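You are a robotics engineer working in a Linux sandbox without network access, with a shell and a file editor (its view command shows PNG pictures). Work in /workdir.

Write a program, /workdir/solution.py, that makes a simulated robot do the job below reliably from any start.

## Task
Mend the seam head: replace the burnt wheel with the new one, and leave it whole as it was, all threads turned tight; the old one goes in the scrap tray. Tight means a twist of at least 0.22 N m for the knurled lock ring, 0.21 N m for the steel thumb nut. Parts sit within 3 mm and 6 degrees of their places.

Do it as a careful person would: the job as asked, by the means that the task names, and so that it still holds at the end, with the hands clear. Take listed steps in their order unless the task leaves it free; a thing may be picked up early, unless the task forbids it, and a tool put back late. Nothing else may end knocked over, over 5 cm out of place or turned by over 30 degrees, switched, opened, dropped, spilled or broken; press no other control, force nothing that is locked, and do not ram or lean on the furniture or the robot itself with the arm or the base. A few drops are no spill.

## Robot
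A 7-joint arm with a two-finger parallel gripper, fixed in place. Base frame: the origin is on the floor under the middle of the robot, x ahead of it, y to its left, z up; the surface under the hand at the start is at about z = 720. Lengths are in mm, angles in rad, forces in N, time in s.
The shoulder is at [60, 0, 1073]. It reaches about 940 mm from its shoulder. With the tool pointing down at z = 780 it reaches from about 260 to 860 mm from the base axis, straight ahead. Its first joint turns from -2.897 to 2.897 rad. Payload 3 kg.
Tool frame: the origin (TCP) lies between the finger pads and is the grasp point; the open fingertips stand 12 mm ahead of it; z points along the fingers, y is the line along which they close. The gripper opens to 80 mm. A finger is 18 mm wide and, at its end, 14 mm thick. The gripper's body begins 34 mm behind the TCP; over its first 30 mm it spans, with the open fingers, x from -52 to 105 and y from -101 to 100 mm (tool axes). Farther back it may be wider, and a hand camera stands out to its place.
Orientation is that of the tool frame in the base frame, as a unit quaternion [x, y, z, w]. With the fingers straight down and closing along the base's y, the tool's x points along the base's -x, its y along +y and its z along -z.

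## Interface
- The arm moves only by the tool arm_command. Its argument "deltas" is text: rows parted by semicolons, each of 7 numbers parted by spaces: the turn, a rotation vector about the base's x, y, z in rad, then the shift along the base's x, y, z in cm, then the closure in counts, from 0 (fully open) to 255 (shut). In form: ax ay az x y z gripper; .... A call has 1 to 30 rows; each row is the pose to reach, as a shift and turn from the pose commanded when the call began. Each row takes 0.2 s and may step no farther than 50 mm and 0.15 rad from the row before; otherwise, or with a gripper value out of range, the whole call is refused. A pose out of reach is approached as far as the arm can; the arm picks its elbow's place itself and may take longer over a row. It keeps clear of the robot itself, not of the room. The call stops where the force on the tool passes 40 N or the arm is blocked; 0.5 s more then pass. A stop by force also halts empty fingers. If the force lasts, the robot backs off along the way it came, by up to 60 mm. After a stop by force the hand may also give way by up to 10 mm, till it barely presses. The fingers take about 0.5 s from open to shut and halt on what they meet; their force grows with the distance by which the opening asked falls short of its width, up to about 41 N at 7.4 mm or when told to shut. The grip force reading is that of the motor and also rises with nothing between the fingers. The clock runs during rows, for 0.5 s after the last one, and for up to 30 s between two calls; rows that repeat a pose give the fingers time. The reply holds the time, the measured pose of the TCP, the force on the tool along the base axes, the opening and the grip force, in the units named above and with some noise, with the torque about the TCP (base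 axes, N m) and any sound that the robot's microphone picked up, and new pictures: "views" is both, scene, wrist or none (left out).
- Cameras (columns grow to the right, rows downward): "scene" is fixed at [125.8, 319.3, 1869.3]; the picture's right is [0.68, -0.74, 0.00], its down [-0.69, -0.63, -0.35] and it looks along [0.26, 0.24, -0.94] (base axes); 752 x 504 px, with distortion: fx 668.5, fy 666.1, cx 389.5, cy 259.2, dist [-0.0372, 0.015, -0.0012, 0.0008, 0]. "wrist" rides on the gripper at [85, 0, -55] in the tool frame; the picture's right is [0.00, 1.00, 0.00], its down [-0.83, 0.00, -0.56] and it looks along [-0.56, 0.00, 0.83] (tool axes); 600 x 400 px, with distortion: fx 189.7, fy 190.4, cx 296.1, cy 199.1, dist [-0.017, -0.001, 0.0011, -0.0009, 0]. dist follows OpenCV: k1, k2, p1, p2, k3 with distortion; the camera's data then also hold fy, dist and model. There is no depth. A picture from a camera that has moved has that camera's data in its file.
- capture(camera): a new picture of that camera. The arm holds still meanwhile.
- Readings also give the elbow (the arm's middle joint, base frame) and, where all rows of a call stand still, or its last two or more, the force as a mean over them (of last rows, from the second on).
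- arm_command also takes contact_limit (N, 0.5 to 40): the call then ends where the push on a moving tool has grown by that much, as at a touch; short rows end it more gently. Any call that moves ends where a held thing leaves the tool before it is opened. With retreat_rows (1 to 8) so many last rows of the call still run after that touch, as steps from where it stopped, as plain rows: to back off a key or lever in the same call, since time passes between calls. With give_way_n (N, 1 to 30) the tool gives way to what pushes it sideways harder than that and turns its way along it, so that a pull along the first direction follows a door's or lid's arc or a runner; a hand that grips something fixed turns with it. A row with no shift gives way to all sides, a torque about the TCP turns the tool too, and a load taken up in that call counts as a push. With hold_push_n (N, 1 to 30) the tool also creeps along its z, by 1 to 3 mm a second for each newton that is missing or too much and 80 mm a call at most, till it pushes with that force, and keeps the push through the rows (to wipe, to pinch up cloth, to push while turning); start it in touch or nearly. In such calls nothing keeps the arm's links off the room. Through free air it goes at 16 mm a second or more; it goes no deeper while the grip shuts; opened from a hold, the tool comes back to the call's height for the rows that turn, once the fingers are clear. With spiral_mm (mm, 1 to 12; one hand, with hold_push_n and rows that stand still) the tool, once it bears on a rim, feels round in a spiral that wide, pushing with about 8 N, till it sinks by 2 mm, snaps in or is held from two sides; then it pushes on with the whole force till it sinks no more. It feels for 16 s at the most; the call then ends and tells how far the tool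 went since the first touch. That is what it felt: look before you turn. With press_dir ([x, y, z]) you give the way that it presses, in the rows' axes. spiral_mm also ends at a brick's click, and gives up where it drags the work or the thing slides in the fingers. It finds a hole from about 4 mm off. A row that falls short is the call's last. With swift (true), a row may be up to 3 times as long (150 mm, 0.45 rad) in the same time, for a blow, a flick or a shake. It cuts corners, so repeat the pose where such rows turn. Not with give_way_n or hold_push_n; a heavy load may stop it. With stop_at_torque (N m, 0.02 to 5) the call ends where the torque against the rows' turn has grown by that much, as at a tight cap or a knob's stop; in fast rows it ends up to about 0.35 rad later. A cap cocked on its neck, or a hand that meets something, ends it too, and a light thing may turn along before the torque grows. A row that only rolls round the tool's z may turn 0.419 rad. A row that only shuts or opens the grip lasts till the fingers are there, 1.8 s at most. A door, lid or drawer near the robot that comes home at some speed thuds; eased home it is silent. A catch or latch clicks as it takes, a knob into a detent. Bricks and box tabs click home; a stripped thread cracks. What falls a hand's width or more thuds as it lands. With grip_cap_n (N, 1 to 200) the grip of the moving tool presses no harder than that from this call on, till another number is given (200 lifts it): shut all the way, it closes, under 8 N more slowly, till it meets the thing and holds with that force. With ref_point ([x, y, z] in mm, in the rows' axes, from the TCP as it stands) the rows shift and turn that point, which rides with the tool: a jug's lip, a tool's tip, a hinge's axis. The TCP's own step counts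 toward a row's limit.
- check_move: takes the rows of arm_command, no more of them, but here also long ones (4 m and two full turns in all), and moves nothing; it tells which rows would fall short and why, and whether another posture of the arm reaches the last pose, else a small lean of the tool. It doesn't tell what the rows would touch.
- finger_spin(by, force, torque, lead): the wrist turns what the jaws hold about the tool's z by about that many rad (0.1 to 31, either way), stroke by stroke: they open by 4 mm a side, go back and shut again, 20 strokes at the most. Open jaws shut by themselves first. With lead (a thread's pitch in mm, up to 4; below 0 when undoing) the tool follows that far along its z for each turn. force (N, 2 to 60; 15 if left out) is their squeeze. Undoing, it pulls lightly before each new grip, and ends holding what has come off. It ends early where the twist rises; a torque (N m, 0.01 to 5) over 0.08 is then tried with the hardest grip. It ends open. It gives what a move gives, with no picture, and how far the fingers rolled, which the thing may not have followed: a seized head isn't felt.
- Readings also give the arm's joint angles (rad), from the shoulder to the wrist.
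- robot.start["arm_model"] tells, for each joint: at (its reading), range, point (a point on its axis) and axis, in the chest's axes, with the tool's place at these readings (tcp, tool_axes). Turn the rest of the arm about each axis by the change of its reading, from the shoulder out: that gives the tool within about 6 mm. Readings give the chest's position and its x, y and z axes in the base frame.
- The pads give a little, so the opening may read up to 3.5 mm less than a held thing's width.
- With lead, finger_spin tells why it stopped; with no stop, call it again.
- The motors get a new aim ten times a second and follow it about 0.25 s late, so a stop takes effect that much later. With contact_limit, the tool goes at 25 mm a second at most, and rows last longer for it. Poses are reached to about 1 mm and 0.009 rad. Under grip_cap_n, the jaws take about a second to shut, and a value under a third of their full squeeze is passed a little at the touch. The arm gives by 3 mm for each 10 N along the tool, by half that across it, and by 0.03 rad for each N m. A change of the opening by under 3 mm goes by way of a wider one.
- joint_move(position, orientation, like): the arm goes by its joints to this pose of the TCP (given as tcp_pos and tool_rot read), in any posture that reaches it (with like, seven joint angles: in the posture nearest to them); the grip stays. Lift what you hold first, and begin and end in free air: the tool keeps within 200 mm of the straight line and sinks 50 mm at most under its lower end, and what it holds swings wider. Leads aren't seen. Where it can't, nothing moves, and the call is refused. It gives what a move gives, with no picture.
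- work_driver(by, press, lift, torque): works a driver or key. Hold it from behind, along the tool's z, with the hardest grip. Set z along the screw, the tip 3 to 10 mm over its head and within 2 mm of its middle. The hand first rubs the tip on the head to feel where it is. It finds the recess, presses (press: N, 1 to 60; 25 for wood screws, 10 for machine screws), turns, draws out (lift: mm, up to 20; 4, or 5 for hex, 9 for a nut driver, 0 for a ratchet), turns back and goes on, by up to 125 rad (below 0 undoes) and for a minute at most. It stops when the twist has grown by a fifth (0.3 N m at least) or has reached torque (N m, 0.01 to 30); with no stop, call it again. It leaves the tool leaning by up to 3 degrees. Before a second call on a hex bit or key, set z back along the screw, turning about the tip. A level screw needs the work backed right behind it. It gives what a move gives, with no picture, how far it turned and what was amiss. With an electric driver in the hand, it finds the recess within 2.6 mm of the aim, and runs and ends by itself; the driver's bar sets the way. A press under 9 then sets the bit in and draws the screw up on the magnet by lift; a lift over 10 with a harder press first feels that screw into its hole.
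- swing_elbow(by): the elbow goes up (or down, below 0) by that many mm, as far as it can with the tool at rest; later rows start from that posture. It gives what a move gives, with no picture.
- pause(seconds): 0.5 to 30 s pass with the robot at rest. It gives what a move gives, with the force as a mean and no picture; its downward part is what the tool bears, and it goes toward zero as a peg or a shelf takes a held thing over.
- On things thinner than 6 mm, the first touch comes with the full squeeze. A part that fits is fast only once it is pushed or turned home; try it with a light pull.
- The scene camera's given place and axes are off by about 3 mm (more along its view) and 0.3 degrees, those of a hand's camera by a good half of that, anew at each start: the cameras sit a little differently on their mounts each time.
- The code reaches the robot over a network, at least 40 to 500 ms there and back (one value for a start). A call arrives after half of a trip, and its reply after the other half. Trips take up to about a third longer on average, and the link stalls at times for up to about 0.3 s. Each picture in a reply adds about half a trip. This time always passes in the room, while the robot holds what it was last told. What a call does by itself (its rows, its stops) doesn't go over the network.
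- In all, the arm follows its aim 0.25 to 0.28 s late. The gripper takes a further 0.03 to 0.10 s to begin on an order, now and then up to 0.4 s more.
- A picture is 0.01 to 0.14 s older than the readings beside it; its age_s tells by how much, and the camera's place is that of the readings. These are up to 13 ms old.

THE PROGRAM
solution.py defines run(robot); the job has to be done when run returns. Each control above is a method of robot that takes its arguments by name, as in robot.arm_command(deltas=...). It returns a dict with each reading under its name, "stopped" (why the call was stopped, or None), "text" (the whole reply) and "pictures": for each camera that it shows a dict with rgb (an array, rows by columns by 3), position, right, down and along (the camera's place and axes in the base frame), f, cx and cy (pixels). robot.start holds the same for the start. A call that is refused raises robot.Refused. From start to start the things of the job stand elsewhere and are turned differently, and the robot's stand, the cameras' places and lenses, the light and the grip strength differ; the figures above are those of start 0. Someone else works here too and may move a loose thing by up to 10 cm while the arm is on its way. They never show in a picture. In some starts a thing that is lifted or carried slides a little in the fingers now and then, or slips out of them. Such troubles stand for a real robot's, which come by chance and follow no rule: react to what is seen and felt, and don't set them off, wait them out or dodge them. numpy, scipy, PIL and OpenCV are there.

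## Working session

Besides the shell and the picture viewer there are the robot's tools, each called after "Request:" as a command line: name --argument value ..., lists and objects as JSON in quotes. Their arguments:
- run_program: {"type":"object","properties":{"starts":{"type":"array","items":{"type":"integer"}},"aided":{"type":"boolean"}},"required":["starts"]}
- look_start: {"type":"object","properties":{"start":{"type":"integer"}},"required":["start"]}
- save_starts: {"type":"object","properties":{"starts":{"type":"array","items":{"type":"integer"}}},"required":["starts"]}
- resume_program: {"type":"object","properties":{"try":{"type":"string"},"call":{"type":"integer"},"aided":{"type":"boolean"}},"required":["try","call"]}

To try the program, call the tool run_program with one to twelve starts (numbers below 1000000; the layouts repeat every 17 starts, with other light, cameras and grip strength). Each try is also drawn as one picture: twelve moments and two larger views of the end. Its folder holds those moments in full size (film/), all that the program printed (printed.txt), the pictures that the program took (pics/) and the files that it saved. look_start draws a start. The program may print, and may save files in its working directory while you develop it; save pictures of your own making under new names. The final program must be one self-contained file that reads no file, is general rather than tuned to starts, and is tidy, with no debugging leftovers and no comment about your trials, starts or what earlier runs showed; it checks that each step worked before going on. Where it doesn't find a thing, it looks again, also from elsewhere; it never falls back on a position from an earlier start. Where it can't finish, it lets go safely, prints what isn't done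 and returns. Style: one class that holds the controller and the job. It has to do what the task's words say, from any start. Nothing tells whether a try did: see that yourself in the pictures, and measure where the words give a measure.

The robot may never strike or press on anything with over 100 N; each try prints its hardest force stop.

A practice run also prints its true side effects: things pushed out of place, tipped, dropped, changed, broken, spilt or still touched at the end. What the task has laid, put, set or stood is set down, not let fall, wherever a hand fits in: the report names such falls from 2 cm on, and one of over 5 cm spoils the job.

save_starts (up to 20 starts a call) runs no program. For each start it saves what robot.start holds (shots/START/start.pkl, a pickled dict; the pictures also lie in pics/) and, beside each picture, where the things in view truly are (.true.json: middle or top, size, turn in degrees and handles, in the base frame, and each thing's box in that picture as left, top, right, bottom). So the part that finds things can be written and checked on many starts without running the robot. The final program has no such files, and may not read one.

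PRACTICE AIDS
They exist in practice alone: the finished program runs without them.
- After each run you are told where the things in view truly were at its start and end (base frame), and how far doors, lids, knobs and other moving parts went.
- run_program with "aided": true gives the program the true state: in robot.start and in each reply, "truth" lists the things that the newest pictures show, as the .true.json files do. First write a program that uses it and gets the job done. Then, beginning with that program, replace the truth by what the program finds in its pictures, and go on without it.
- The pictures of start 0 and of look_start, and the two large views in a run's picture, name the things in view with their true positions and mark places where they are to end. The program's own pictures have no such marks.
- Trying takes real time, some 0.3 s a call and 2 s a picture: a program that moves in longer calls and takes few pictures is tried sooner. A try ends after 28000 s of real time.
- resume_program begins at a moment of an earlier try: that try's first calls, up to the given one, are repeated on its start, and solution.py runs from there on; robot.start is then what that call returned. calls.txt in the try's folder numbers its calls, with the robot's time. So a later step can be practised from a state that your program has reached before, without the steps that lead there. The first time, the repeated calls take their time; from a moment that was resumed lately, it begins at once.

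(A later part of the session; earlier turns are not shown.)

```bash
cd /workdir && n=$(grep -n "ring slipped" runs/030_start44/log.txt | head -1 | cut -d: -f1); sed -n "$((n-6)),$((n+60))p" runs/030_start44/log.txt | grep -vE "spot|PIC|travel|feel_sp|recover/" | sed 's/  */ /g; s/\[ /[/g; s/, /,/g; s/stopped in row/ST/; s/the force on the tool//' | cut -c1-200; echo;  awk '/===== left thumb nut fit/,/===== right thumb nut fit/' runs/030_start49/log.txt | grep screw | tail -12 | sed 's/  */ /g; s/\[ /[/g; s/, /,/g' | cut -c1-200; grep -h "passed its limit" runs/030_start37/log.txt | cut -c1-200; grep -ih "sound\|crack\|click\|thud" runs/030*/log.txt | sed 's/.* w [0-9.]* [0-9.]*//' | sort | uniq -c | sort -rn | head
```

```text
198 408.9 take_off/unscrew/regrip [459.6 601. 850.7 67.7 0.1] e [-0. -0.2 -0.4 -0. 0.1] F [1.0,-0.5,0.3] Tz -0.02 w 40.7 42.8
199 411.1 take_off/unscrew/wind [459.5 601.1 851.5 202.8 0.2] e [-0.2 -0.2 0.2 0.3 0.2] F [-1.0,0.2,-0.2] Tz 0.02 w 40.7 43.1
200 414.9 take_off/unscrew/regrip [459.5 600.8 851.9 67.8 0.1] e [-0.1 -0.4 0.3 -0. 0.1] F [0.4,-0.7,-0.5] Tz 0.02 w 40.2 43.0
201 417.2 take_off/unscrew/wind [459.9 601.5 852.7 203. 0.1] e [0. 0.1 0.2 0.4 0.1] F [0.8,0.4,-0.6] Tz -0.02 w 40.2 42.7
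202 418.8 take_off/unscrew/comes_off [459.5 600.9 859.3 202.7 0.1] e [-0.4 -0.5 -0.4 0.2 0.1] F [0.5,0.7,-0.9] Tz -0.05 w 40.2 43.1
203 421.6 take_off/lift [459.8 601.3 892. 202.7 0. ] e [-0.1 -0.1 -16.1 0.2 0. ] F [0.6,1.1,0.6] Tz 0.04 w 11.4 42.9 ST 10:  c
!!! Trying again: the knurled lock ring slipped out.
204 423.0 jaws [459.9 601.6 893.1 202.7 -0.3] e [0.1 0.3 1.1 -0. -0.3] F [-0.5,0.1,-0.3] Tz 0.02 w 53.2 0.1
210 431.3 take_off/jaws [459.3 602.6 942.1 44.9 0.1] e [-0.2 0.8 0.9 -0.1 0.1] F [-0.6,-0.7,0.2] Tz -0.01 w 53.5 0.0
218 442.4 e_off/pinch/close_on/lower [459.6 601.9 850.9 67.4 0. ] e [0.1 0.1 -0.1 -0.1 0. ] F [0.0,0.2,-0.5] Tz 0.02 w 53.5 0.1
219 443.9 ke_off/pinch/close_on/jaws [460.1 601.7 850.8 67.7 0. ] e [0.6 -0.1 -0.2 0.2 0. ] F [0.3,-0.3,0.0] Tz 0.0 w 42.7 43.3
220 445.9 take_off/unscrew/wind [458.8 601.6 851. 153.8 0. ] e [-0.4 -0.7 -0.4 -48.8 0. ] F [-0.6,0.4,-0.8] Tz -0.06 w 43.4 42.6 ST 7:  passed its limit at 40 N (the readings are from after the stop);
221 449.5 take_off/unscrew/regrip [460.2 601.9 851.4 63.6 0.3] e [0.7 0.1 0.4 -0.2 0.3] F [0.5,0.4,0.0] Tz -0.01 w 43.4 43.1
222 452.2 take_off/unscrew/wind [439. 612. 851.4 152.3 -0.8] e [-20. 9.8 -0.5 -50.2 -0.8] F [-3.3,3.2,-0.6] Tz -0.1 w 31.5 43.0 ST 7:  passed its limit at 40 N (the readings are from after the stop); 
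!!! Trying again: the hand was pushed off the knurled lock ring.
223 453.6 jaws [441.1 611. 851.3 152.1 -0.8] e [2.1 -1. -0.1 -0.3 -0. ] F [0.1,0.6,-0.8] Tz 0.03 w 54.1 0.1
233 469.0 e_off/pinch/close_on/lower [459.5 601.9 850. 67.6 0.2] e [-0. 0.1 -1. 0. 0.2] F [-1.0,-0.3,-0.6] Tz 0.01 w 54.1 0.1
234 470.0 ke_off/pinch/close_on/jaws [459.7 601.8 850. 67.6 0.3] e [0.2 -0. -1. 0. 0.3] F [-0.6,-0.2,0.2] Tz -0.01 w 40.5 43.2
235 472.2 take_off/unscrew/wind [459.6 601.6 850.1 202.8 0. ] e [0.2 -0.4 -0.5 0.3 0. ] F [-1.7,-3.5,0.6] Tz -0.02 w 40.5 42.9
236 476.8 take_off/unscrew/regrip [459.7 601.9 851. 68. 0.1] e [0.1 0.1 -0.2 0.1 0.1] F [2.4,-0.4,0.1] Tz 0.03 w 40.3 42.7
237 479.0 take_off/unscrew/wind [458.9 601. 851.1 202.8 0. ] e [-0.5 -0.8 -0.5 0.3 0. ] F [-1.5,-3.7,-0.1] Tz 0.0 w 40.3 43.0
238 483.0 take_off/unscrew/regrip [459.4 601.4 851.3 68. -0.2] e [-0.1 -0.2 -0.5 0.1 -0.2] F [-0.3,-0.2,0.0] Tz 0.02 w 40.4 42.6
239 485.2 take_off/unscrew/wind [459.4 601.2 851.3 203.1 -0.1] e [-0.4 -0.4 -0.4 0.5 -0.1] F [-1.3,-4.4,0.2] Tz 0.0 w 40.4 43.0
240 486.8 take_off/unscrew/comes_off [459.1 601.5 857.1 202.6 0.1] e [-0.7 -0.1 -1.2 0.1 0.1] F [-0.3,-1.2,-2.8] Tz 0.01 w 40.4 42.7
 HELD 241 knurled lock ring [0.66 -0.09 10.9 ] tilt 0 yaw 46.0
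241 489.4 take_off/lift [459.4 601.7 906.9 202.7 0.1] e [-0.4 0.1 -0.6 0.2 0.1] F [0.8,0.7,-1.3] Tz 0.0 w 40.4 43.0
 SLIDE 244 knurled lock ring [0.5 -0.13 13.6 ] tilt 0 yaw -22.0
 GRIP knurled lock ring True 0.92 [0.91 -0.36 19.66] 157.6 -0.0 err [0.43 -0.14 2.43] yaw -0.2 tilt 0
 LOCATE left thumb nut True [291.82 545.52 721.18 -0.39] err [-0.18 1.52 1.18] yaw -0.4 tilt 0
 LOCATE right thumb nut False [400.58 433.13 721.18 -0.39] 
 LOCATE new wheel True [356.18 733.77 721.18 0.6 ] err [0.18 0.77 1.18] yaw 0.6 tilt 0
249 499.1 park/set_down/lower [273.8 645.5 745.6 135.3 -0. ] e [-0.9 1. -0.2 0.2 0. ] F [0.0,-0.3,-1.8] Tz 0.01 w 40.1 42.2
250 500.7 park/set_down/lower [274.9 644.5 741.8 135.3 -0. ] e [0.2 -0. 11. 0.2 0. ] F [-1.3,-1.8,0.7] Tz -0.02 w 40.1 42.0 ST 5:  ch
251 501.9 park/set_down/lower [274.8 644.3 741.8 135.4 -0.1] e [0.1 -0.2 11. 0.3 -0.1] F [-0.8,-0.5,1.0] Tz 0.0 w 40.1 42.6 ST 3:  ch
252 502.8 park/set_down/jaws [275. 644.7 741.8 135.4 -0. ] e [0.2 0.4 0. -0. 0.1] F [-0.4,-0.7,-0.4] Tz 0.03 w 54.3 0.0
253 505.0 park/set_down/rise [275.2 643.8 941.1 135.4 -0. ] e [0.4 -0.5 -0.1 -0. 0.1] F [-0.7,0.0,0.0] Tz -0.03 w 54.3 0.1
254 506.0 jaws [275.2 644. 941.2 135.4 -0. ] e [0.4 -0.3 0. -0. 0.1] F [-0.3,0.2,0.1] Tz 0.01 w 80.0 0.1

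617 1150.7 fit/screw/regrip [650.2 84.9 898.4 157. 0.1] e [-0. -0. -0.8 -0.1 0.1] F [1.2,2.9,0.4] Tz 0.05 w 27.5 32.4
618 1153.7 fit/screw/wind [650. 85.1 897.4 -67.8 0.1] e [-0.3 0.2 -0.2 -0.4 0.1] F [-2.2,2.5,0.8] Tz 0.01 w 27.5 32.1
619 1157.9 fit/screw/regrip [650.6 84.8 897.8 157. -0.1] e [0.4 -0.1 -0.6 -0.1 -0.1] F [0.4,1.3,0.5] Tz 0.0 w 27.5 31.9
620 1163.0 fit/screw/wind [649.8 85.6 897.2 -67.7 -0. ] e [-0.3 0.3 0.2 -0.2 -0. ] F [-0.8,2.1,0.7] Tz 0.0 w 27.5 32.5
621 1167.2 fit/screw/regrip [650.6 84.6 897.3 157.3 -0.1] e [0.4 -0.4 -0.3 -0.1 -0.1] F [0.4,-0.6,-0.8] Tz 0.0 w 27.5 31.7
622 1171.1 fit/screw/wind [649.5 84.9 896.8 8.1 0.1] e [-0.7 -0.6 -0.2 75.6 0.1] F [2.0,0.7,0.2] Tz 0.02 w 27.5 32.0 stopped in row 17: the torque grew by the 
623 1172.1 fit/screw/wind [649.5 85. 896.8 6.5 0.1] e [0. 0.1 0. 0.7 0.1] F [4.5,2.0,0.3] Tz 0.21 w 27.5 31.9
624 1173.1 fit/screw/wind [649.5 85. 896.8 4. 0. ] e [-0. -0. 0. 0.5 0. ] F [2.7,1.0,-0.1] Tz 0.33 w 27.5 31.8
625 1174.9 fit/screw/wind [649.5 85. 896.8 1.5 0.1] e [-0. -0. 0. 0.2 0.1] F [3.1,-0.9,-2.7] Tz 0.01 w 27.5 31.8
626 1176.0 fit/screw/wind [649.4 85. 896.8 0.9 0.1] e [-0.6 -0.6 0. 68.4 0.1] F [0.4,0.6,0.1] Tz -0.13 w 27.5 32.7 stopped in row 2: the torque grew by the a
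627 1177.7 fit/screw/wind [649.4 85. 896.8 -0.5 0.1] e [-0. -0. 0. 0.9 0.1] F [-0.5,-1.8,1.1] Tz 0.02 w 27.5 31.8
628 1178.7 fit/screw/wind [649.4 85. 896.8 -2.5 0. ] e [-0. -0. 0. 1.1 0. ] F [0.3,-1.4,2.5] Tz 0.51 w 27.5 31.9
316 662.4 take_off/lift [648.4 249.8 841.6 179.9  44.8] e [  1.1   0.3 -70.7  -0.   -0.2] F [0.1, 1.1, 1.0] Tz 0.1 w 15.8 42.0 stopped in row 9: the force on the tool passed its limit at 40 N (the rea
      1  heard: thud stopped in row 5: the held thing left the tool; the commanded pose is now the measured one q [0.641, 1.049, 0.382, 0.843, -0.808, 1.937, -0.663]
      1  heard: thud stopped in row 16: the held thing left the tool; the commanded pose is now the measured one q [-0.237, 0.26, 0.419, 2.215, -1.915, 0.278, -1.096]
      1  heard: thud q [-0.538, 0.314, 0.293, 2.576, -0.3, 0.281, -1.534]
```

```bash
cd /workdir && wc -l core.py && cat dev/ed.py && cat mk.py && sed -n 1,330p core.py
```

```text
1292 core.py
s=open('/workdir/core.py').read()
def rep(a,b):
    global s
    assert s.count(a)==1,(s.count(a),a)
    s=s.replace(a,b)
def cut(a,b,new):
    global s
    assert s.count(a)==1,(s.count(a),a)
    i=s.index(a); k=s.index(b,i); s=s[:i]+new+s[k:]
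def save(): open('/workdir/core.py','w').write(s)
# usage: mk.py [RUN CALL|pNN] [extra.py]   builds the practice solution.py
import sys,base64,pickle
class Refused(Exception): pass
a=sys.argv[1:]; extra=open(a.pop()).read() if a and a[-1].endswith('.py') else ''
raw=b''
if a and a[1][0]=='p':
    st=pickle.load(open(f'runs/{a[0]}/{a[1]}.pkl','rb'))['state']; raw=pickle.dumps(st); print('call',st['calls'])
elif a: raw=open(f'runs/{a[0]}/state{a[1]}.pkl','rb').read()
open('solution.py','w').write(open('core.py').read()+f'\nSTATE = "{base64.b64encode(raw).decode()}"\n'+open('devwrap.py').read()+extra)
"""Replaces the burnt wheel of a seam welder head and builds the head up again.

Lengths are in mm and angles in rad, in the base frame. A thing's pose is (x, y, z of its foot,
yaw). A stance of the tool is (x, y, z, yaw, lean), the lean being about the fingers' closing line.
The head's own axes point away from the robot, along the bridge, and up from the table.
"""
from contextlib import suppress
from operator import attrgetter, itemgetter
from types import SimpleNamespace

import cv2
import numpy as np
from numpy.linalg import norm
from scipy import ndimage
from scipy.optimize import least_squares
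from scipy.spatial.transform import Rotation

DEG = np.pi / 180
RISE, TURN = np.eye(5)[2:4]
LEAN = 45 * DEG     # keeps the palm off the spindle while the fingers reach down along it
LEANS = np.array([-25, 0, 25, 50]) * DEG    # what the table leaves room for
POST = 85           # from the spindle to each post
PALM = 34           # from the TCP back to the palm
CLEAR = 220         # height of the TCP at which a held part passes over the head
LOW = 70            # and that at which it passes over what lies on the table
REACH = 820         # from the shoulder, at the table's height
OPEN = 80
TIGHT = 0.36        # N m aimed at, well over what either thread needs
SNUG = 0.27         # N m that will do where the fingers can give no more
ROLL = 0.38         # the longest row that turns about the tool's axis alone
TRIES = 6
CELL = 5
MAP_REACH = 600

# Hue (shifted so that red doesn't wrap), saturation and value: lowest and highest.
COLOURS = {
    'yellow': ((38, 110, 50), (54, 255, 255)),
    'red': ((8, 125, 35), (25, 255, 255)),
    'copper': ((24, 25, 40), (52, 255, 255)),
    'brass': ((28, 25, 35), (58, 255, 255)),
    'brown': ((0, 25, 0), (42, 210, 150)),
    'steel': ((0, 0, 45), (180, 75, 255)),
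    'black': ((0, 0, 0), (180, 110, 130)),
}

# half, radius, height: the footprint, a rectangle widened all round, and how tall it stands.
# rims (radius, z, y) and frames (half x, half y, z): the edges that show from above.
# body (radius, from z, to z), waist: the cylinders that make a round part, and the height to grip it at.
# seat, pin: heights of the foot when fitted and of the tip of the pin that it goes over.
# roll, lean, step: the tool's attitude for fitting it, and the turns of the grasp that serve as well.
# hold, gap, width: the TCP's height over the foot, the opening to come down with, and that when held.
# pitch, thread: the lead and the length of its thread.
KINDS = {
    'nut': dict(colour='steel', radius=15, height=18, rims=[(14.85, 18, 0), (4.7, 18, 0)],
                body=[(8, 0, 7), (15, 7, 18)], waist=12.5, reversible=False, seat=159, pin=172,
                roll=67.5 * DEG, step=45 * DEG, hold=17.5, gap=42, width=(25, 31.5), pitch=1.25, thread=7.3),
    'bridge': dict(colour='yellow', half=(15, 100), height=12, frames=[(15, 100, 12)],
                   rims=[(6.7, 12, 0), (4.8, 12, POST), (4.8, 12, -POST)], seat=147, pin=172,
                   roll=90 * DEG, step=180 * DEG, hold=14.5, gap=46, width=(26, 32)),
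    'swivel': dict(colour='brass', radius=17, height=24, rims=[(13.85, 24, 0), (7, 24, 0)],
                   body=[(14, 0, 24), (17, 7, 17)], waist=12, seat=122, pin=162,
                   roll=90 * DEG, hold=16, gap=48, width=(26, 36)),
    'ring': dict(colour='black', radius=22, height=15, rims=[(21.9, 15, 0), (9.2, 15, 0)],
                 body=[(22, 0, 15)], waist=7.5, seat=103, pin=162,
                 roll=112.5 * DEG, step=45 * DEG, hold=19, gap=54, width=(37.5, 45.5), pitch=1.5, thread=9),
    'washer': dict(colour='red', radius=20, height=9, rims=[(19.9, 9, 0), (9.2, 9, 0)],
                   body=[(20, 0, 9)], waist=4.5, seat=94, pin=162,
                   lean=LEAN, step=45 * DEG, hold=15.8, gap=50, width=(34, 42)),
    'flange': dict(colour='steel', radius=26, height=12, rims=[(25.9, 12, 0), (9.3, 12, 0)],
                   body=[(26, 0, 12)], waist=6, seat=82, pin=162,
                   lean=LEAN, step=45 * DEG, hold=16, gap=64, width=(47, 54)),
    'wheel': dict(colour='copper', radius=44.5, height=22, rims=[(44.5, 6.5, 0), (22.9, 22, 0)],
                  frames=[(10.3, 10.3, 22)], body=[(44.5, 0, 8), (23, 8, 22)], waist=17, reversible=False,
                  seat=60, pin=162, lean=LEAN, step=90 * DEG, hold=24.5, gap=58, width=(42, 48)),
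    'tray': dict(colour='red', half=(75, 65), height=25, frames=[(75, 65, 25)]),
}
PLAIN = dict(half=(0, 0), radius=0, rims=[], frames=[], reversible=True, roll=180 * DEG, lean=0, step=15 * DEG,
             gap=OPEN, thread=0)
TRAY_FLOOR = 4
PLATE = (55, 110, 13)   # half sizes and height of the head's base plate
SHANK = 20              # length of the square on the spindle that the wheel sits on

score_of = itemgetter(-1)
block_of = attrgetter('pose', 'half', 'radius', 'height')


def attitude(stance):
    return Rotation.from_euler('ZY', stance[3:]) * Rotation.from_quat([0, 1, 0, 0])


def upright(stance):
    return np.append(stance[:4], 0)


def fold(angle, period=2 * np.pi):
    """The angle less the nearest whole number of periods."""
    return (angle + period / 2) % period - period / 2


def placed(points, pose):
    """Points given in a thing's own axes, in the base frame."""
    return np.asarray(points) @ Rotation.from_euler('z', pose[3]).as_matrix().T + pose[:3]


def lattice(*ticks):
    return np.stack(np.meshgrid(*ticks, indexing='ij'), -1)


def circle(radius, z, y=0.0, x=0.0):
    """Edge points, each paired with one a little farther along the edge."""
    angles = np.linspace(0, 2 * np.pi, int(np.clip(3 * radius, 16, 64)), endpoint=False)[:, None] + [0, 0.01]
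    return np.stack([x + radius * np.cos(angles), y + radius * np.sin(angles), np.full_like(angles, z)], -1)


def rectangle(half_x, half_y, z):
    """Edge points, each paired with one a little farther along the edge."""
    corners = np.array([[half_x, half_y, z], [-half_x, half_y, z], [-half_x, -half_y, z], [half_x, -half_y, z]])
    sides = []
    for start, end in zip(corners, np.roll(corners, -1, 0)):
        shares = np.linspace(0.1, 0.9, int(np.clip(norm(end - start) / 5, 8, 32)))[:, None] + [0, 0.001]
        sides.append(start + shares[..., None] * (end - start))
    return np.concatenate(sides)


def edges_of(thing, pose):
    """The edges of a thing that show from above. Points on a round thing's rims don't turn with it."""
    rims = [placed(circle(*rim), pose * [1, 1, 1, not thing.radius]) for rim in thing.rims]
    return np.concatenate(rims + [placed(rectangle(*frame), pose) for frame in thing.frames])


def contour(part, axis, sight):
    """The edges of a round part that show from a direction, about its waist, with its axis as given."""
    slant = np.clip(axis @ sight / norm(sight), -1, 1)
    pieces = [circle(radius, z) for radius, *ends in part.body for z in ends]
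    if not part.frames:
        pieces += [circle(part.rims[1][0], z) for z in (0, part.height)]
    pieces += [lattice([0], [-radius, radius], np.arange(low + 1, high, 2)).reshape(-1, 1, 3) + [[0, 0, 0], [0, 0, 0.1]]
               for radius, low, high in part.body if abs(slant) < 0.9]
    pairs = np.concatenate(pieces)
    rays = pairs[:, :1] + np.arange(1, 2 * part.radius)[:, None] * [np.sqrt(1 - slant ** 2), 0, slant]
    hidden = np.any([(norm(rays[..., :2], axis=2) < radius - 0.1) & (rays[..., 2] > low) & (rays[..., 2] < high)
                     for radius, low, high in part.body], (0, 2))
    across = np.cross(axis, sight + 1e-6)
    across /= norm(across)
    return (pairs[~hidden] - [0, 0, part.waist]) @ np.array([np.cross(across, axis), across, axis])


def resting_height(part, tilt):
    """How high the waist of a round part lies over its lowest point."""
    return max(radius * abs(np.sin(tilt)) + (part.waist - z) * np.cos(tilt)
               for radius, *ends in part.body for z in ends)


def block_distance(points, pose, half, radius, height):
    """Distance of points from an upright block with rounded corners; below zero inside it."""
    local = (points - pose[:3]) @ Rotation.from_euler('z', pose[3]).as_matrix()
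    over = np.abs(local[..., :2]) - half
    aside = norm(np.maximum(over, 0), axis=-1) + np.minimum(over.max(-1), 0) - radius
    above = local[..., 2] - height
    return np.hypot(np.maximum(aside, 0), np.maximum(above, 0)) + np.minimum(np.maximum(aside, above), 0)


def block_corners(pose, half, radius, height):
    corners = lattice([-half[0], half[0]], [-half[1], half[1]], [0, height]).reshape(-1, 1, 3)
    return placed(corners + circle(radius, 0)[:, 0], pose).reshape(-1, 3)


def hand_points(gap):
    """Points on the fingers, palm, camera and wrist, in tool axes."""
    sides = np.array([-1, 1])
    across = np.linspace(-101, 101, 15)
    pieces = [lattice([-9, 9], sides * (gap / 2 + 14), [12, -8]), lattice([-10, 10], sides * (gap / 2 + 26), [-25]),
              lattice([-18, 0, 18], across, [-PALM]), lattice([-30, 30], across, [-50, -95]),
              lattice([-52], np.linspace(-45, 45, 7), [-45, -70, -95]),
              lattice(np.linspace(55, 110, 5), [-24, -8, 8, 24], [-46, -85])]
    pieces += [circle(58, z)[::4, 0] for z in (-110, -160, -210, -260)]
    return np.concatenate([piece.reshape(-1, 3) for piece in pieces])


def coloured(rgb, colour):
    hsv = cv2.cvtColor(rgb, cv2.COLOR_RGB2HSV)
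    hsv[..., 0] = (hsv[..., 0] + 20) % 180
    return (cv2.inRange(hsv, *COLOURS[colour]) > 0).astype(np.float32)


def in_view(picture, pixels):
    return cv2.remap(picture['clear'], pixels.astype(np.float32), None, cv2.INTER_NEAREST) > 0


def local_mean(values, seen, kernel, weights=1):
    """The mean under a kernel, of what is seen; it fades where most of the kernel is hidden."""
    def spread(image, pattern):
        return cv2.filter2D(image.astype(np.float32), -1, pattern.astype(np.float32), borderType=cv2.BORDER_CONSTANT)
    return spread(values * seen, kernel * weights) / np.maximum(spread(seen, kernel), 0.6 * kernel.sum())


def grain(rgb):
    """How clearly an edge runs through each pixel (0 to 1), with twice the angle of its normal."""
    smooth = cv2.GaussianBlur(np.sqrt(rgb.astype(np.float32)), (0, 0), 0.8)
    slope = np.gradient(smooth, axis=0) + 1j * np.gradient(smooth, axis=1)
    return (slope ** 2).sum(2) / ((np.abs(slope) ** 2).sum(2) + 0.03)


def nearest_edges(rgb, pixels, normals, reach):
    """For each pixel the edge that lies near it along its normal, and how clear that is (0 to 1)."""
    ticks = np.arange(-reach - 2, reach + 2.01, 0.25)
    spots = (pixels[:, None] + ticks[:, None] * normals[:, None]).astype(np.float32)
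    profiles = cv2.remap(rgb.astype(np.float32), spots, None, cv2.INTER_CUBIC, borderMode=cv2.BORDER_REPLICATE)
    slopes = 4 * norm(ndimage.gaussian_filter1d(profiles, 2.5, axis=1, order=1), axis=2)
    peaks = (slopes > np.roll(slopes, 1, 1)) & (slopes >= np.roll(slopes, -1, 1)) & (np.abs(ticks) <= reach)
    best = (np.sqrt(slopes) * peaks * np.exp(-(ticks / reach) ** 2)).argmax(1).clip(1, len(ticks) - 2)
    before, top, after = (slopes[np.arange(len(best)), best + k] for k in (-1, 0, 1))
    shifts = ticks[best] + np.clip((before - after) / np.minimum(before - 2 * top + after, -1e-6), -1, 1) / 8
    return pixels + shifts[:, None] * normals, np.clip((top - 3) / 12, 0, 1) * peaks.any(1)


class SeamHeadRepair:
    """The controller and the job.

    InterruptedError breaks off one attempt at moving a part; RuntimeError ends the job.
    """

    def __init__(self, robot):
        self.robot = robot
        self.troubles = (RuntimeError, InterruptedError, robot.Refused)
        self.now = robot.start
        self.shoulder = np.array(robot.start['arm_model']['point'][0][:2])
        self.gap = OPEN
        self.held = self.grip = None
        self.mount = np.zeros(6)
        self.head = self.room = self.table_tint = None
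        self.read_tool(self.bearing(self.now['tcp_pos']) + 45 * DEG)
        self.sync()
        self.stack = [self.thing('clamp flange', 'flange'), self.thing('fibre washer', 'washer'),
                      self.thing('knurled lock ring', 'ring'), self.thing('water swivel', 'swivel'),
                      self.thing('bearing bridge', 'bridge'), self.thing('left thumb nut', 'nut', side=POST),
                      self.thing('right thumb nut', 'nut', side=-POST)]
        self.washer, self.bridge = self.stack[1], self.stack[4]
        self.burnt = self.thing('burnt wheel', 'wheel', colour='brown')
        self.wheel = self.thing('new wheel', 'wheel')
        self.tray = self.thing('scrap tray', 'tray')
        self.things = [*self.stack, self.burnt, self.wheel, self.tray]
        self.steps = [(part, self.park, 'take off') for part in (*self.stack[::-1], self.burnt)]
        self.steps += [(self.burnt, self.scrap, 'scrap')]
        self.steps += [(part, self.fit, 'fit') for part in (self.wheel, *self.stack)]

    @staticmethod
    def thing(name, kind, side=0, **changes):
        return SimpleNamespace(**{**PLAIN, **KINDS[kind], **changes}, name=name, kind=kind, side=side,
                               pose=None, on_pin=False, astray=False, doubted=False, lowest=-np.inf, tried_yaws=[])

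    # ---- moving ----

    def bearing(self, place):
        return np.arctan2(place[1] - self.shoulder[1], place[0] - self.shoulder[0])

    def read_tool(self, near_yaw):
        self.tool_rot = Rotation.from_quat(self.now['tool_rot'])
        yaw, lean, _ = (self.tool_rot * attitude(np.zeros(5)).inv()).as_euler('ZYX')
        self.tool = np.array([*self.now['tcp_pos'], near_yaw + fold(yaw - near_yaw), lean])

    def sync(self):
        """Counts the next rows from where the tool truly is."""
        self.aim, self.aim_rot = self.tool, self.tool_rot

    def rows_text(self, rows):
        lines = []
        for stance, gap in rows:
            span = stance - self.aim
            turn = (attitude(stance) * self.aim_rot.inv()).as_rotvec()
            if turn[2] * span[3] < -1:
                turn *= 1 - 2 * np.pi / norm(turn)
            numbers = [*turn, *span[:3] / 10]
            lines.append(' '.join(f'{n:.5f}' for n in numbers) + f' {round(255 * (1 - gap / OPEN))}')
        return '; '.join(lines)

    def send(self, rows, **options):
        """Runs rows of (stance, gap) and tells whether they all ran."""
        (last, self.gap), height = rows[-1], self.aim[2]
        self.now = self.robot.arm_command(deltas=self.rows_text(rows), **options)
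        self.read_tool((self.aim[3] + last[3]) / 2)
        whole = not self.now['stopped'] and 'out of reach' not in self.now['text']
        if whole and 'hold_push_n' not in options:
            self.aim, self.aim_rot = last, attitude(last)
        else:
            self.sync()
        if self.held and self.now['gripper_width'] < self.held.width[0] - 3:
            part = self.held
            part.pose, part.on_pin, part.astray, self.held = self.held_pose(), False, True, None
            raise InterruptedError(f'the {part.name} slipped out')
        if 'leant on' in self.now['text'] and last[2] < height:
            raise InterruptedError('the arm touched something')
        return whole

    @staticmethod
    def path(start, goal, gap, stride=45, swing=0.13):
        span = goal - start
        count = int(np.ceil(max(norm(span[:3]) / stride, norm(span[3:]) / swing, 1)))
        return [(start + span * k / count, gap) for k in range(1, count + 1)]

    def follow(self, rows, **options):
        return all(self.send(rows[k:k + 30], **options) for k in range(0, len(rows), 30))

    def move(self, goal, stride=45, **options):
        return self.follow(self.path(self.aim, goal, self.gap, stride), **options)

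    def roll(self, goal, gap, then=()):
        """Opens to a gap and turns about the upright tool's axis."""
        start = np.array([*goal[:3], self.aim[3], 0])
        return self.follow([(self.aim, gap), (start, gap), *self.path(start, goal, gap, swing=ROLL), *then])

    def jaws(self, gap):
        if gap != self.gap or gap and abs(gap - self.now['gripper_width']) > 3:
            self.send([(self.aim, gap)])

    def in_reach(self, *stances):
        """Whether the arm can pass through the stances, and lean a little more at the last."""
        stances += (stances[-1] * [1, 1, 1, 1, 1.08],)
        try:
            reply = self.robot.check_move(deltas=self.rows_text([(stance, self.gap) for stance in stances]))
        except self.robot.Refused:
            return False
        return 'fall short' not in reply['text']

    def aloft(self, stance):
        return stance + max(self.head[2] + CLEAR - stance[2], 0) * RISE

    def route(self, goal):
        """Stances that lead over everything to above the goal, such that the goal is then in reach.
```

```bash
cd /workdir && sed -n 330,800p core.py
```

```text
        The wrist has most room to lean outward if it leans sideways first.
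        """
        def ways_up(stance):
            sideways = np.array([*stance[:3], self.bearing(stance) + 90 * DEG, stance[4]])
            return [[upright(stance)]] + [[sideways, upright(sideways)]] * int(stance[4] > 0.1)

        start, end = self.aloft(self.aim), self.aloft(goal)
        routes = [[end]] if min(start[4], end[4]) > 0.1 else []
        routes += [[*up, *down[::-1], end] for down in ways_up(end)[::-1] for up in ways_up(start)]
        return next((stances for stances in routes if self.in_reach(start, *stances, goal)), None)

    def unwind(self):
        """Brings a twisted arm back to a plain posture, by its joints; tells whether it did."""
        if np.abs(self.now['joint angles'])[[2, 4]].max() < 0.4:
            return False
        plain = np.array([*placed([-150, 0, CLEAR + 150], self.head), self.parking_yaw(), 0])
        self.rise()
        self.move(np.append(plain[:3], self.aim[3:]))
        self.now = self.robot.joint_move(position=plain[:3].tolist(), orientation=attitude(plain).as_quat().tolist(),
                                         like=[float(self.bearing(plain)), 0.1, 0, 2, 0, 1.1, -1.5])
        self.read_tool(plain[3])
        self.sync()
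        return True

    def best_in_reach(self, options):
        """Of pairs of merit and stance, the best stance that the arm can get to."""
        ranked = sorted(options, key=lambda option: -option[0])[:30]

        def first():
            return next((stance for _, stance in ranked if self.route(stance)), None)

        found = first()
        return first() if found is None and ranked and self.unwind() else found

    def raise_elbow(self):
        """Brings the elbow back up where it has sunk far out to one side."""
        elbow = np.array(self.now['elbow'])
        aside = norm(elbow[:2] - self.shoulder) * np.sin(self.bearing(elbow) - self.bearing(self.tool))
        if abs(aside) > 200 and abs(self.aim[4]) < 0.1:
            self.now = self.robot.swing_elbow(by=250)
            self.read_tool(self.aim[3])
            self.sync()

    def rise(self):
        goal = self.aloft(self.aim)
        if goal[2] > self.aim[2] + 3 and not any(self.move(goal, stride=25) for _ in range(3)):
            raise RuntimeError('the hand is stuck')

    def safe_height(self, stance):
        """The height from which upward the hand and its load are well clear of everything."""
        load = edges_of(self.held, self.held_pose())[:, 0]
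        load[:, 2] = self.held_pose()[2]
        heights = self.head[2] + np.arange(CLEAR, LOW - 1, -10)
        room = self.hand_clearance(self.held, stance, np.outer(heights - stance[2], RISE[:3]),
                                   self.tool_rot.inv().apply(load - self.tool[:3]))
        return heights[np.cumprod(room[1:] > 18).sum()]

    def skim(self, hover, goal):
        """Carries the held part gently to above the goal, no higher than need be; tells whether the arm could."""
        stances = np.array([self.aim] + [stance for stance, _ in self.path(self.aim, hover, 0, 16, 0.08)])
        stances[:, 2] = ndimage.maximum_filter1d([self.safe_height(stance) for stance in stances], 5)
        legs = zip([self.aim, *stances], [*stances, hover])
        return (self.in_reach(*stances[::4], goal)
                and self.follow([row for start, end in legs for row in self.path(start, end, self.gap, 25)]))

    def travel(self, goal, above=0):
        """Goes up, across and down to so far above the goal."""
        hover = goal + above * RISE
        if self.held and self.skim(hover, goal):
            return
        self.rise()
        self.raise_elbow()
        stances = self.route(goal) or self.unwind() and self.route(goal)
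        if not stances:
            raise InterruptedError('a place was out of reach')
        if hover[2] >= stances[-1][2]:
            stances.pop()
        for stance in [*stances, hover]:
            if np.abs(stance - self.aim).max() > 0.01 and not self.move(stance):
                raise InterruptedError('the arm was stopped on its way')

    def lower(self, goal, stride=4, guided=False):
        """Comes down by feel; tells whether it got there. A touch counts once it is felt twice.

        Guided, the hand goes along with what pushes it aside.
        """
        limit = 5
        for touches in range(20):
            height = self.tool[2]
            if self.move(goal, stride=stride, contact_limit=limit):
                if self.tool[2] < goal[2] + 2.7:
                    return True
                self.move(self.tool)
            if touches and height - self.tool[2] < 0.6:
                break
            stride = 2
            if guided:
                goal = np.append(self.tool[:2] + 0.1 * np.array(self.now['contact_force'][:2]), goal[2:])
                limit = 8 if self.tool[2] > goal[2] + 8 else 5
        return False

    # ---- seeing ----

    def look(self, camera='wrist'):
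        return self.prepare(self.robot.capture(camera=camera)['pictures'][camera], camera)

    def prepare(self, picture, camera):
        """Adds to a picture the mask of what the hand leaves in view."""
        picture = dict(picture, wrist=camera == 'wrist', rgb=np.ascontiguousarray(picture['rgb'], np.uint8))
        picture['clear'] = np.pad(np.ones(np.array(picture['rgb'].shape[:2]) - 6, np.uint8), 3)
        if picture['wrist']:
            inner = self.now['gripper_width'] / 2 - 1
            for side in (-1, 1):
                tip = lattice([-10, 10], side * np.array([inner, inner + 16]), [13, -10])
                root = lattice([-11, 11], side * np.array([inner + 4, inner + 28]), [-25, -40])
                self.blot(picture, self.tool_rot.apply(np.reshape([tip, root], (-1, 3))) + self.tool[:3])
            brim = self.project(picture, self.tool_rot.apply([18, 0, 2 - PALM]) + self.tool[:3])
            picture['clear'][int(brim[1]):] = 0
        return picture

    def blot(self, picture, points):
        cv2.fillConvexPoly(picture['clear'], cv2.convexHull(self.project(picture, points).astype(np.int32)), 0)

    def project(self, picture, points, mount=None):
        local = (points - np.array(picture['position'])) @ np.array([picture[k] for k in ('right', 'down', 'along')]).T
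        if picture['wrist']:
            mount = self.mount if mount is None else mount
            local = (local - mount[:3]) @ Rotation.from_rotvec(mount[3:]).as_matrix()
        depth = np.maximum(local[..., 2], norm(local[..., :2], axis=-1) / 2.5 + 1e-6)
        x, y = local[..., 0] / depth, local[..., 1] / depth
        k1, k2, p1, p2, k3 = picture.get('dist', np.zeros(5))
        r2 = x * x + y * y
        gain = 1 + r2 * (k1 + r2 * (k2 + r2 * k3))
        column = picture['f'] * (x * gain + 2 * p1 * x * y + p2 * (r2 + 2 * x * x)) + picture['cx']
        row = picture.get('fy', picture['f']) * (y * gain + 2 * p2 * x * y + p1 * (r2 + 2 * y * y)) + picture['cy']
        return np.stack([column, row], -1)

    def plan_view(self, picture, centre, reach, step):
        """The picture laid on a level plane: the plane's points, their colours and which are seen."""
        ticks = np.arange(-reach, reach + step / 2, step)
        points = lattice(ticks, ticks, [0])[:, :, 0] + centre[:3]
        pixels = self.project(picture, points).astype(np.float32)
        return points, cv2.remap(picture['rgb'], pixels, None, cv2.INTER_LINEAR), in_view(picture, pixels)

    def match_round(self, picture, thing, near, reach):
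        """Rates the places round about by the thing's two rims and its colour between them."""
        step = 1.0 if reach < 200 else 1.5
        (outer, *_), (inner, *_) = thing.rims
        ticks = np.arange(-int(outer / step) - 2, int(outer / step) + 3) * step
        offsets = ticks[:, None] + 1j * ticks
        distance, doubled = np.abs(offsets), 2 * np.angle(offsets)
        score = 0
        for (radius, z, _), share in zip(thing.rims[::-1], (0.3, 0.7)):
            points, view, seen = self.plan_view(picture, near[:3] + [0, 0, z], reach + outer, step)
            edges = grain(view)
            band = np.clip(1 - np.abs(distance - radius) / step, 0, 1)
            score += share * (local_mean(edges.real, seen, band, np.cos(doubled))
                              + local_mean(edges.imag, seen, band, np.sin(doubled)))
        paint = local_mean(coloured(view, thing.colour), seen, (distance > inner + 1) & (distance < outer - 1))
        return points, score * np.clip(2 * paint, 0, 1), np.full(score.shape, near[3])

    def match_block(self, picture, thing, near, reach):
        """Rates the places round about by how well the thing's colour fills its top and no more."""
        step = 3
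        size = norm(thing.half) + 15
        points, view, seen = self.plan_view(picture, near[:3] + [0, 0, thing.height], reach + size, step)
        paint = coloured(view, thing.colour)
        ticks = np.arange(-int(size / step), int(size / step) + 1) * step
        yaws = near[3] + np.arange(-90, 90, 3) * DEG
        scores = []
        for yaw in yaws:
            outside = block_distance(lattice(ticks, ticks, [0])[:, :, 0], np.array([0, 0, 0, yaw]), thing.half, 0, 99)
            scores.append(local_mean(paint, seen, (outside < 0) & (outside > -20))
                          - 0.6 * local_mean(paint, seen, (outside > 0) & (outside < 12)))
        return points, np.max(scores, 0), yaws[np.argmax(scores, 0)]

    def spot(self, picture, thing, near, reach):
        """The likeliest pose of a thing within reach of a pose, and its score (up to 1)."""
        match = self.match_round if thing.radius else self.match_block
        points, scores, yaws = match(picture, thing, near, reach)
        allowed = norm(points[..., :2] - near[:2], axis=-1) <= reach
        for other in self.loose_things(but=thing):
            if 'tray' not in (thing.kind, other.kind):
                allowed &= block_distance(points, other.pose, other.half, 10, 99) > 0
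        best = np.unravel_index(np.argmax(scores * allowed), scores.shape)
        pose = np.array([*points[best][:2], near[2], yaws[best]])
        return pose, scores[best] * allowed[best]

    def fit_edges(self, pictures, model, guess, spread, reaches, start=None):
        """Fits values such that model(values), an outline and a camera mount, meets the pictures' edges.

        Also gives the share of the outline in view that then lies on an edge.
        """
        values = guess if start is None else start
        for reach in reaches:
            found, count = [], 0
            for picture in pictures:
                pixels = self.project(picture, *model(values))
                normals = (pixels[:, 1] - pixels[:, 0])[:, ::-1] * [-1, 1]
                normals /= norm(normals, axis=1, keepdims=True) + 1e-9
                edges, weights = nearest_edges(picture['rgb'], pixels[:, 0], normals, reach)
                seen = in_view(picture, pixels)[:, 0]
                found.append((picture, edges, normals, weights * seen))
                count += seen.sum()
            weights = np.concatenate([entry[3] for entry in found])

            def misses(trial):
                outline, mount = model(trial)
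                return np.concatenate([((self.project(picture, outline[:, 0], mount) - edges) * normals).sum(1)
                                       for picture, edges, normals, _ in found])

            def costs(trial):
                scaled = misses(trial) / max(0.3, reach / 5)
                return np.append(0.5 * weights * np.sign(scaled) * np.sqrt(np.log1p(scaled ** 2)),
                                 (trial - guess) / spread)

            values = least_squares(costs, values, x_scale=spread, max_nfev=12).x
        return values, ((np.abs(misses(values)) < 1) & (weights > 0.1)).sum() / max(count, 1)

    def locate(self, picture, thing, near, reach):
        """Finds a resting thing in a picture and notes its pose; tells whether it was there."""
        pose, score = self.spot(picture, thing, near, reach)
        if score < (0.6 if thing.radius else 0.5):
            return False

        def fit(yaw):
            return self.fit_edges([picture], lambda v: (edges_of(thing, v), None), np.append(pose[:3], yaw),
                                  np.array([3, 3, 0.01, 0.3 if thing.frames else 1e-4]), (4, 2.5, 1.5))

        turns = np.arange(0, 90, 22.5) * DEG if thing is self.wheel else [0]
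        thing.pose, _ = max((fit(pose[3] + turn) for turn in turns), key=score_of)
        return True

    def match_lying(self, pictures, part, near):
        """The score, waist and axis of the best fit of a round part that lies anyhow near a place."""
        grains = [grain(picture['rgb']) * picture['clear'] for picture in pictures]

        def rate(axis, middle, shifts):
            scores = 0
            for picture, edges in zip(pictures, grains):
                pixels = self.project(picture, middle + contour(part, axis, picture['position'] - middle))
                normals = np.exp(-2j * np.angle((pixels[:, 1] - pixels[:, 0]) @ [1, -1j]))
                moves = self.project(picture, middle + shifts) - self.project(picture, middle)
                columns, rows = np.rint(pixels[:, :1] + moves).astype(int).T
                found = edges[rows.clip(0, edges.shape[0] - 1), columns.clip(0, edges.shape[1] - 1)]
                scores = scores + (found @ normals).real / len(normals) / len(pictures)
            afloat = (middle + shifts)[:, 2] - near[2] - resting_height(part, np.arccos(np.clip(axis[2], -1, 1)))
            scores *= (afloat > -2.5) & (afloat < 8)
            return scores.max(), middle + shifts[scores.argmax()], axis

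        def refine(match):
            for step in (1, 1, 0.5, 0.5):
                _, middle, axis = match
                shifts = step * lattice(*[[-2, -1, 0, 1, 2]] * 3).reshape(-1, 3)
                axes = axis + 0.08 * step * np.vstack([np.zeros(3), np.eye(3), -np.eye(3)])
                match = max((rate(trial / norm(trial), middle, shifts) for trial in axes), key=lambda m: m[0])
            return match

        ticks = np.arange(-15, 16, 1.5)
        spread = lattice(ticks, ticks, np.arange(-0.5, 6, 2)).reshape(-1, 3)
        matches = []
        for tilt in np.linspace(0, np.pi, 17)[:9 if part.reversible else None]:
            for turn in np.linspace(0, 2 * np.pi, int(30 * np.sin(tilt)) + 1, endpoint=False):
                axis = Rotation.from_euler('ZY', [turn, tilt]).apply([0, 0, 1])
                matches.append(rate(axis, near[:3] + [0, 0, resting_height(part, tilt)], spread))
        matches.sort(key=lambda m: -m[0])
        score, waist, axis = max(map(refine, matches[:12]), key=lambda m: m[0])
        paint = []
        for picture in pictures:
            outside = dict(picture, clear=np.ones_like(picture['clear']))
            self.blot(outside, waist + contour(part, axis, picture['position'] - waist)[:, 0])
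            inside = outside['clear'] == 0
            paint.append(coloured(picture['rgb'], part.colour)[inside].sum() / max(inside.sum(), 1))
        return score * min(4 * np.mean(paint), 1), waist, axis

    def lookouts(self, near):
        """Pictures of the table from one place after another."""
        facing = self.bearing(near)
        for forward, left, turn in ((-40, 0, 0), (-120, 0, 90), (-80, 180, 0), (-80, -180, 0), (-200, 0, 0)):
            place = placed([forward, left, 0], np.array([*near[:2], self.head[2] + CLEAR + 70, facing]))
            out = place[:2] - self.shoulder
            place[:2] = self.shoulder + out * np.clip(norm(out), 340, 700) / norm(out)
            try:
                self.travel(np.array([*place, self.bearing(place) + turn * DEG, 0]))
            except InterruptedError:
                continue
            yield self.past_load(self.look())
            yield self.look('scene')

    def without(self, picture, blocks):
        """The picture without what some upright blocks hide."""
        picture = dict(picture, clear=picture['clear'].copy())
        for pose, half, radius, height in blocks:
            self.blot(picture, block_corners(pose, half, radius + 2, height))
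        return picture

    def past_load(self, picture):
        part = self.held
        return self.without(picture, [(self.held_pose(), part.half, part.radius, part.height)] if part else [])

    def search(self, thing):
        """Looks for a thing that isn't where it was."""
        near = self.head if thing.pose is None else np.array([*thing.pose[:2], self.head[2], thing.pose[3]])
        if not any(self.locate(picture, thing, near, 450) for picture in self.lookouts(near)):
            raise RuntimeError(f'the {thing.name} is nowhere to be seen')

    def see_grip(self, picture):
        """Measures how the held part sits in the fingers; tells whether it was seen to sit fairly straight."""
        part, closing = self.held, self.tool_rot.apply([0, 1, 0])
        middle = np.array([0, 0, part.height / 2])

        def model(values):
            edges = edges_of(part, np.append(-middle, values[3]))
            return edges @ Rotation.from_rotvec(values[4] * closing).as_matrix().T + values[:3] + middle, None

        def fit(pose):
            guess = np.append(pose, self.tool[4] - self.grip.lean)
            return max((self.fit_edges([picture], model, guess, np.array([3, 3, 3, 0.05, play]), (7, 5, 3, 1.5))
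                        for play in (0.015, 0.1)), key=score_of)

        values, share = fit(self.held_pose())
        if share < 0.7 and part.radius:
            found = [self.spot(picture, part, self.held_pose() - [0, 0, sunk, 0], 8) for sunk in (0, 3, 6, 9)]
            values, share = max((values, share), fit(max(found, key=score_of)[0]), key=score_of)
        if share < 0.66 or abs(values[4]) > 10 * DEG:
            return False
        self.note_grip(values[:4], values[4] if part is self.bridge and abs(values[4]) > 0.01 else 0)
        self.grip.offset[1] /= 2
        return True

    # ---- the work place ----

    def find_bridge(self):
        """A first pose of the head, from the yellow of its bridge."""
        def sight(picture, near, reach):
            pose, score = self.spot(picture, self.bridge, near + [0, 0, self.bridge.seat, 0], reach)
            facing = self.bearing(pose)
            if score > 0.4:
                self.head = np.array([*pose[:2], near[2], facing + fold(pose[3] - facing, np.pi)])
            return score > 0.4

        facing = self.bearing(self.tool)
        ahead = self.head = np.append(placed([550, 0, 0], np.array([*self.shoulder, 720, facing])), facing)
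        if not sight(self.prepare(self.robot.start['pictures']['scene'], 'scene'), ahead, 650):
            if not any(sight(picture, ahead, 650) for picture in self.lookouts(ahead)):
                raise RuntimeError('the seam head is nowhere to be seen')
        for picture in self.lookouts(self.head):
            if picture['wrist'] and sight(picture, self.head, 150):
                return picture
        raise RuntimeError('the seam head is nowhere to be seen')

    def measure_head(self):
        """Fits the head's pose and the hand camera's mount to pictures from all sides."""
        outline = np.concatenate(
            [rectangle(15, 100, 159), rectangle(*PLATE), circle(6.7, 159)]
            + [circle(radius, 177, side) for radius in (14.9, 4.4) for side in (-POST, POST)]
            + [circle(4.7, 17.6, y, x) for x in (-43, 43) for y in (-98, 98)])
        pictures = [self.find_bridge()]
        over = np.append(self.head, 0) + (CLEAR + 10) * RISE
        self.travel(over)
        for turn in (-75, 0, 90, 180):
            stance = over + turn * DEG * TURN
            self.roll(stance, OPEN, then=[(stance, OPEN)] * 2)
            pictures.append(self.look())
        stance = np.array([*placed([-40, 0, CLEAR], self.head), stance[3], 25 * DEG])
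        self.follow(self.path(self.aim, stance, OPEN) + [(stance, OPEN)] * 2)
        pictures.append(self.look())
        spread = np.array([15, 15, 15, 0.1, 2, 2, 3, 0.004, 0.004, 0.003])
        guesses = [np.array([*placed([ahead, aside, 0], self.head), self.head[3], *self.mount])
                   for ahead, aside in ((5, 0), (-2, 0), (12, 0), (5, 8), (5, -8))]
        values, share = max((self.fit_edges(pictures, lambda v: (placed(outline, v), v[4:]), guess, spread,
                                            (10, 8, 5, 3, 2, 1.5)) for guess in guesses), key=score_of)
        if share < 0.5:
            raise RuntimeError('the seam head does not look as it should')
        self.head, self.mount = values[:4], values[4:]
        return pictures

    def survey(self):
        self.jaws(OPEN)
        pictures = self.measure_head() + [self.look('scene')]
        for part in (*self.stack, self.burnt):
            part.pose, part.on_pin = self.seat(part), True
        for thing in (self.wheel, self.tray):
            if not any(self.locate(picture, thing, self.head, 450) for picture in pictures):
                self.search(thing)
        self.map_room(pictures + [self.prepare(self.robot.start['pictures']['scene'], 'scene')])

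    def bare_table(self, picture, centre, step):
        """A level plane's points, which of them show the bare table, and which are seen at all."""
        points, view, seen = self.plan_view(picture, centre, MAP_REACH, step)
        logs = np.log(cv2.GaussianBlur(view.astype(np.float32), (0, 0), 0.7) + 4)
        tint = logs - logs.mean(2, keepdims=True)
        near = seen & (norm(points - centre[:3], axis=2) < 320)
        if self.table_tint is None:
            front = norm(points[..., :2] - self.shoulder, axis=2) < norm(centre[:2] - self.shoulder)
            self.table_tint = np.median(tint[near & front], 0)
        alike = near & (tint @ self.table_tint > 0.6 * self.table_tint @ self.table_tint)
        usual = np.median(tint[alike], 0) if alike.any() else self.table_tint
        return points, seen & (norm(tint - usual, axis=2) < 0.35 * norm(self.table_tint)), seen

    def map_room(self, pictures):
        """Maps how far each place is from ground that is neither bare table nor a known thing."""
        points, bare, _ = zip(*[self.bare_table(picture, self.head, CELL) for picture in pictures])
        unknown = ~ndimage.binary_opening(np.any(bare, 0)) & (self.known_distance(points[0]) > 12)
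        unknown = ndimage.binary_opening(unknown, iterations=2)
        self.room = CELL * (ndimage.distance_transform_edt(~unknown) - ndimage.distance_transform_edt(unknown))

    def mark_blocked(self, place):
        ticks = np.arange(len(self.room)) * CELL - MAP_REACH
        self.room = np.minimum(self.room, norm(lattice(ticks, ticks) + self.head[:2] - place[:2], axis=2))

    def room_at(self, points):
        cells = np.moveaxis(points[..., :2] - self.head[:2] + MAP_REACH, -1, 0) / CELL
        return ndimage.map_coordinates(self.room, cells, order=1, mode='nearest')

    def seat(self, part):
        return np.append(placed([0, part.side, part.seat], self.head), self.head[3])

    def known_things(self, but=None):
        return [thing for thing in self.things
                if not (thing.pose is None or thing.astray or thing is but or thing is self.held)]

    def loose_things(self, but):
        return [thing for thing in self.known_things(but) if not thing.on_pin]

    def blocks(self, but):
        """The head's plate, boss, spindle and posts, and the things, as upright blocks."""
        blocks = [(self.head, PLATE[:2], 0, 18), (self.head, (0, 0), 38, 60), (self.head, (0, 0), 13, 162)]
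        blocks += [(np.append(placed([0, side, 0], self.head), 0), (0, 0), 9, 172) for side in (-POST, POST)]
        return blocks + [block_of(thing) for thing in self.known_things(but)]

    def known_distance(self, points, but=None):
        return np.min([block_distance(points, *block) for block in self.blocks(but)], 0)

    def clearance(self, points, but):
        """Distance of points from all but one thing. What is unknown is taken to rise steeply."""
        unknown = self.room_at(points) + 0.4 * (points[..., 2] - self.head[2])
        return np.minimum(self.known_distance(points, but), unknown)

    def hand_clearance(self, part, stance, shifts=np.zeros(3), load=np.zeros((0, 3))):
        """The room round the hand, and round the forearm's end: a ball that bulges to the robot's left."""
        points = attitude(stance).apply(np.vstack([hand_points(part.gap), load])) + stance[:3]
        wrist = attitude(stance).apply([0, 0, -190]) + stance[:3]
        ball = placed([-60, 50, 0], np.append(wrist, self.bearing(self.head)))
        return np.minimum(self.clearance(points + shifts[..., None, :], part).min(-1),
                          self.known_distance(ball + shifts, part) - 90)

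    # ---- taking and putting ----

    def grasp_stance(self, part, yaw, lean):
        """A leaning finger meets the part with its lower corner, which lies a little ahead of the TCP."""
        place = placed([2 * lean / LEAN, 0, part.hold], np.append(part.pose[:3], yaw))
        if part.on_pin:
            place[2] = max(place[2], part.lowest + 1 + min(0.6 * (part.pose - self.seat(part))[2], 2.2))
        return np.array([*place, yaw, lean])

    def choose_grasp(self, part, deliver):
        """The grasp in reach with the most room, of those that serve for what is to be done with the part."""
        to_fit = deliver == self.fit
        liked = LEAN / 2 * (deliver == self.scrap)
        middle = self.bearing(part.pose) + 45 * DEG
        options = []
        for lean in [part.lean] if to_fit or not part.radius else [0, LEAN / 2, LEAN]:
            for turn in np.arange(0, 2 * np.pi - 0.01, 15 * DEG if part.radius and not to_fit else part.step):
                yaw = middle + fold(part.pose[3] + part.roll + turn - middle)
                stance = self.grasp_stance(part, yaw, lean)
                room = self.hand_clearance(part, stance)
                if abs(yaw - middle) < 145 * DEG and room > (8 if to_fit else -10):
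                    options.append((self.grasp_merit(part, yaw, room) - 8 * abs(lean - liked), stance))
        return self.best_in_reach(options)
```

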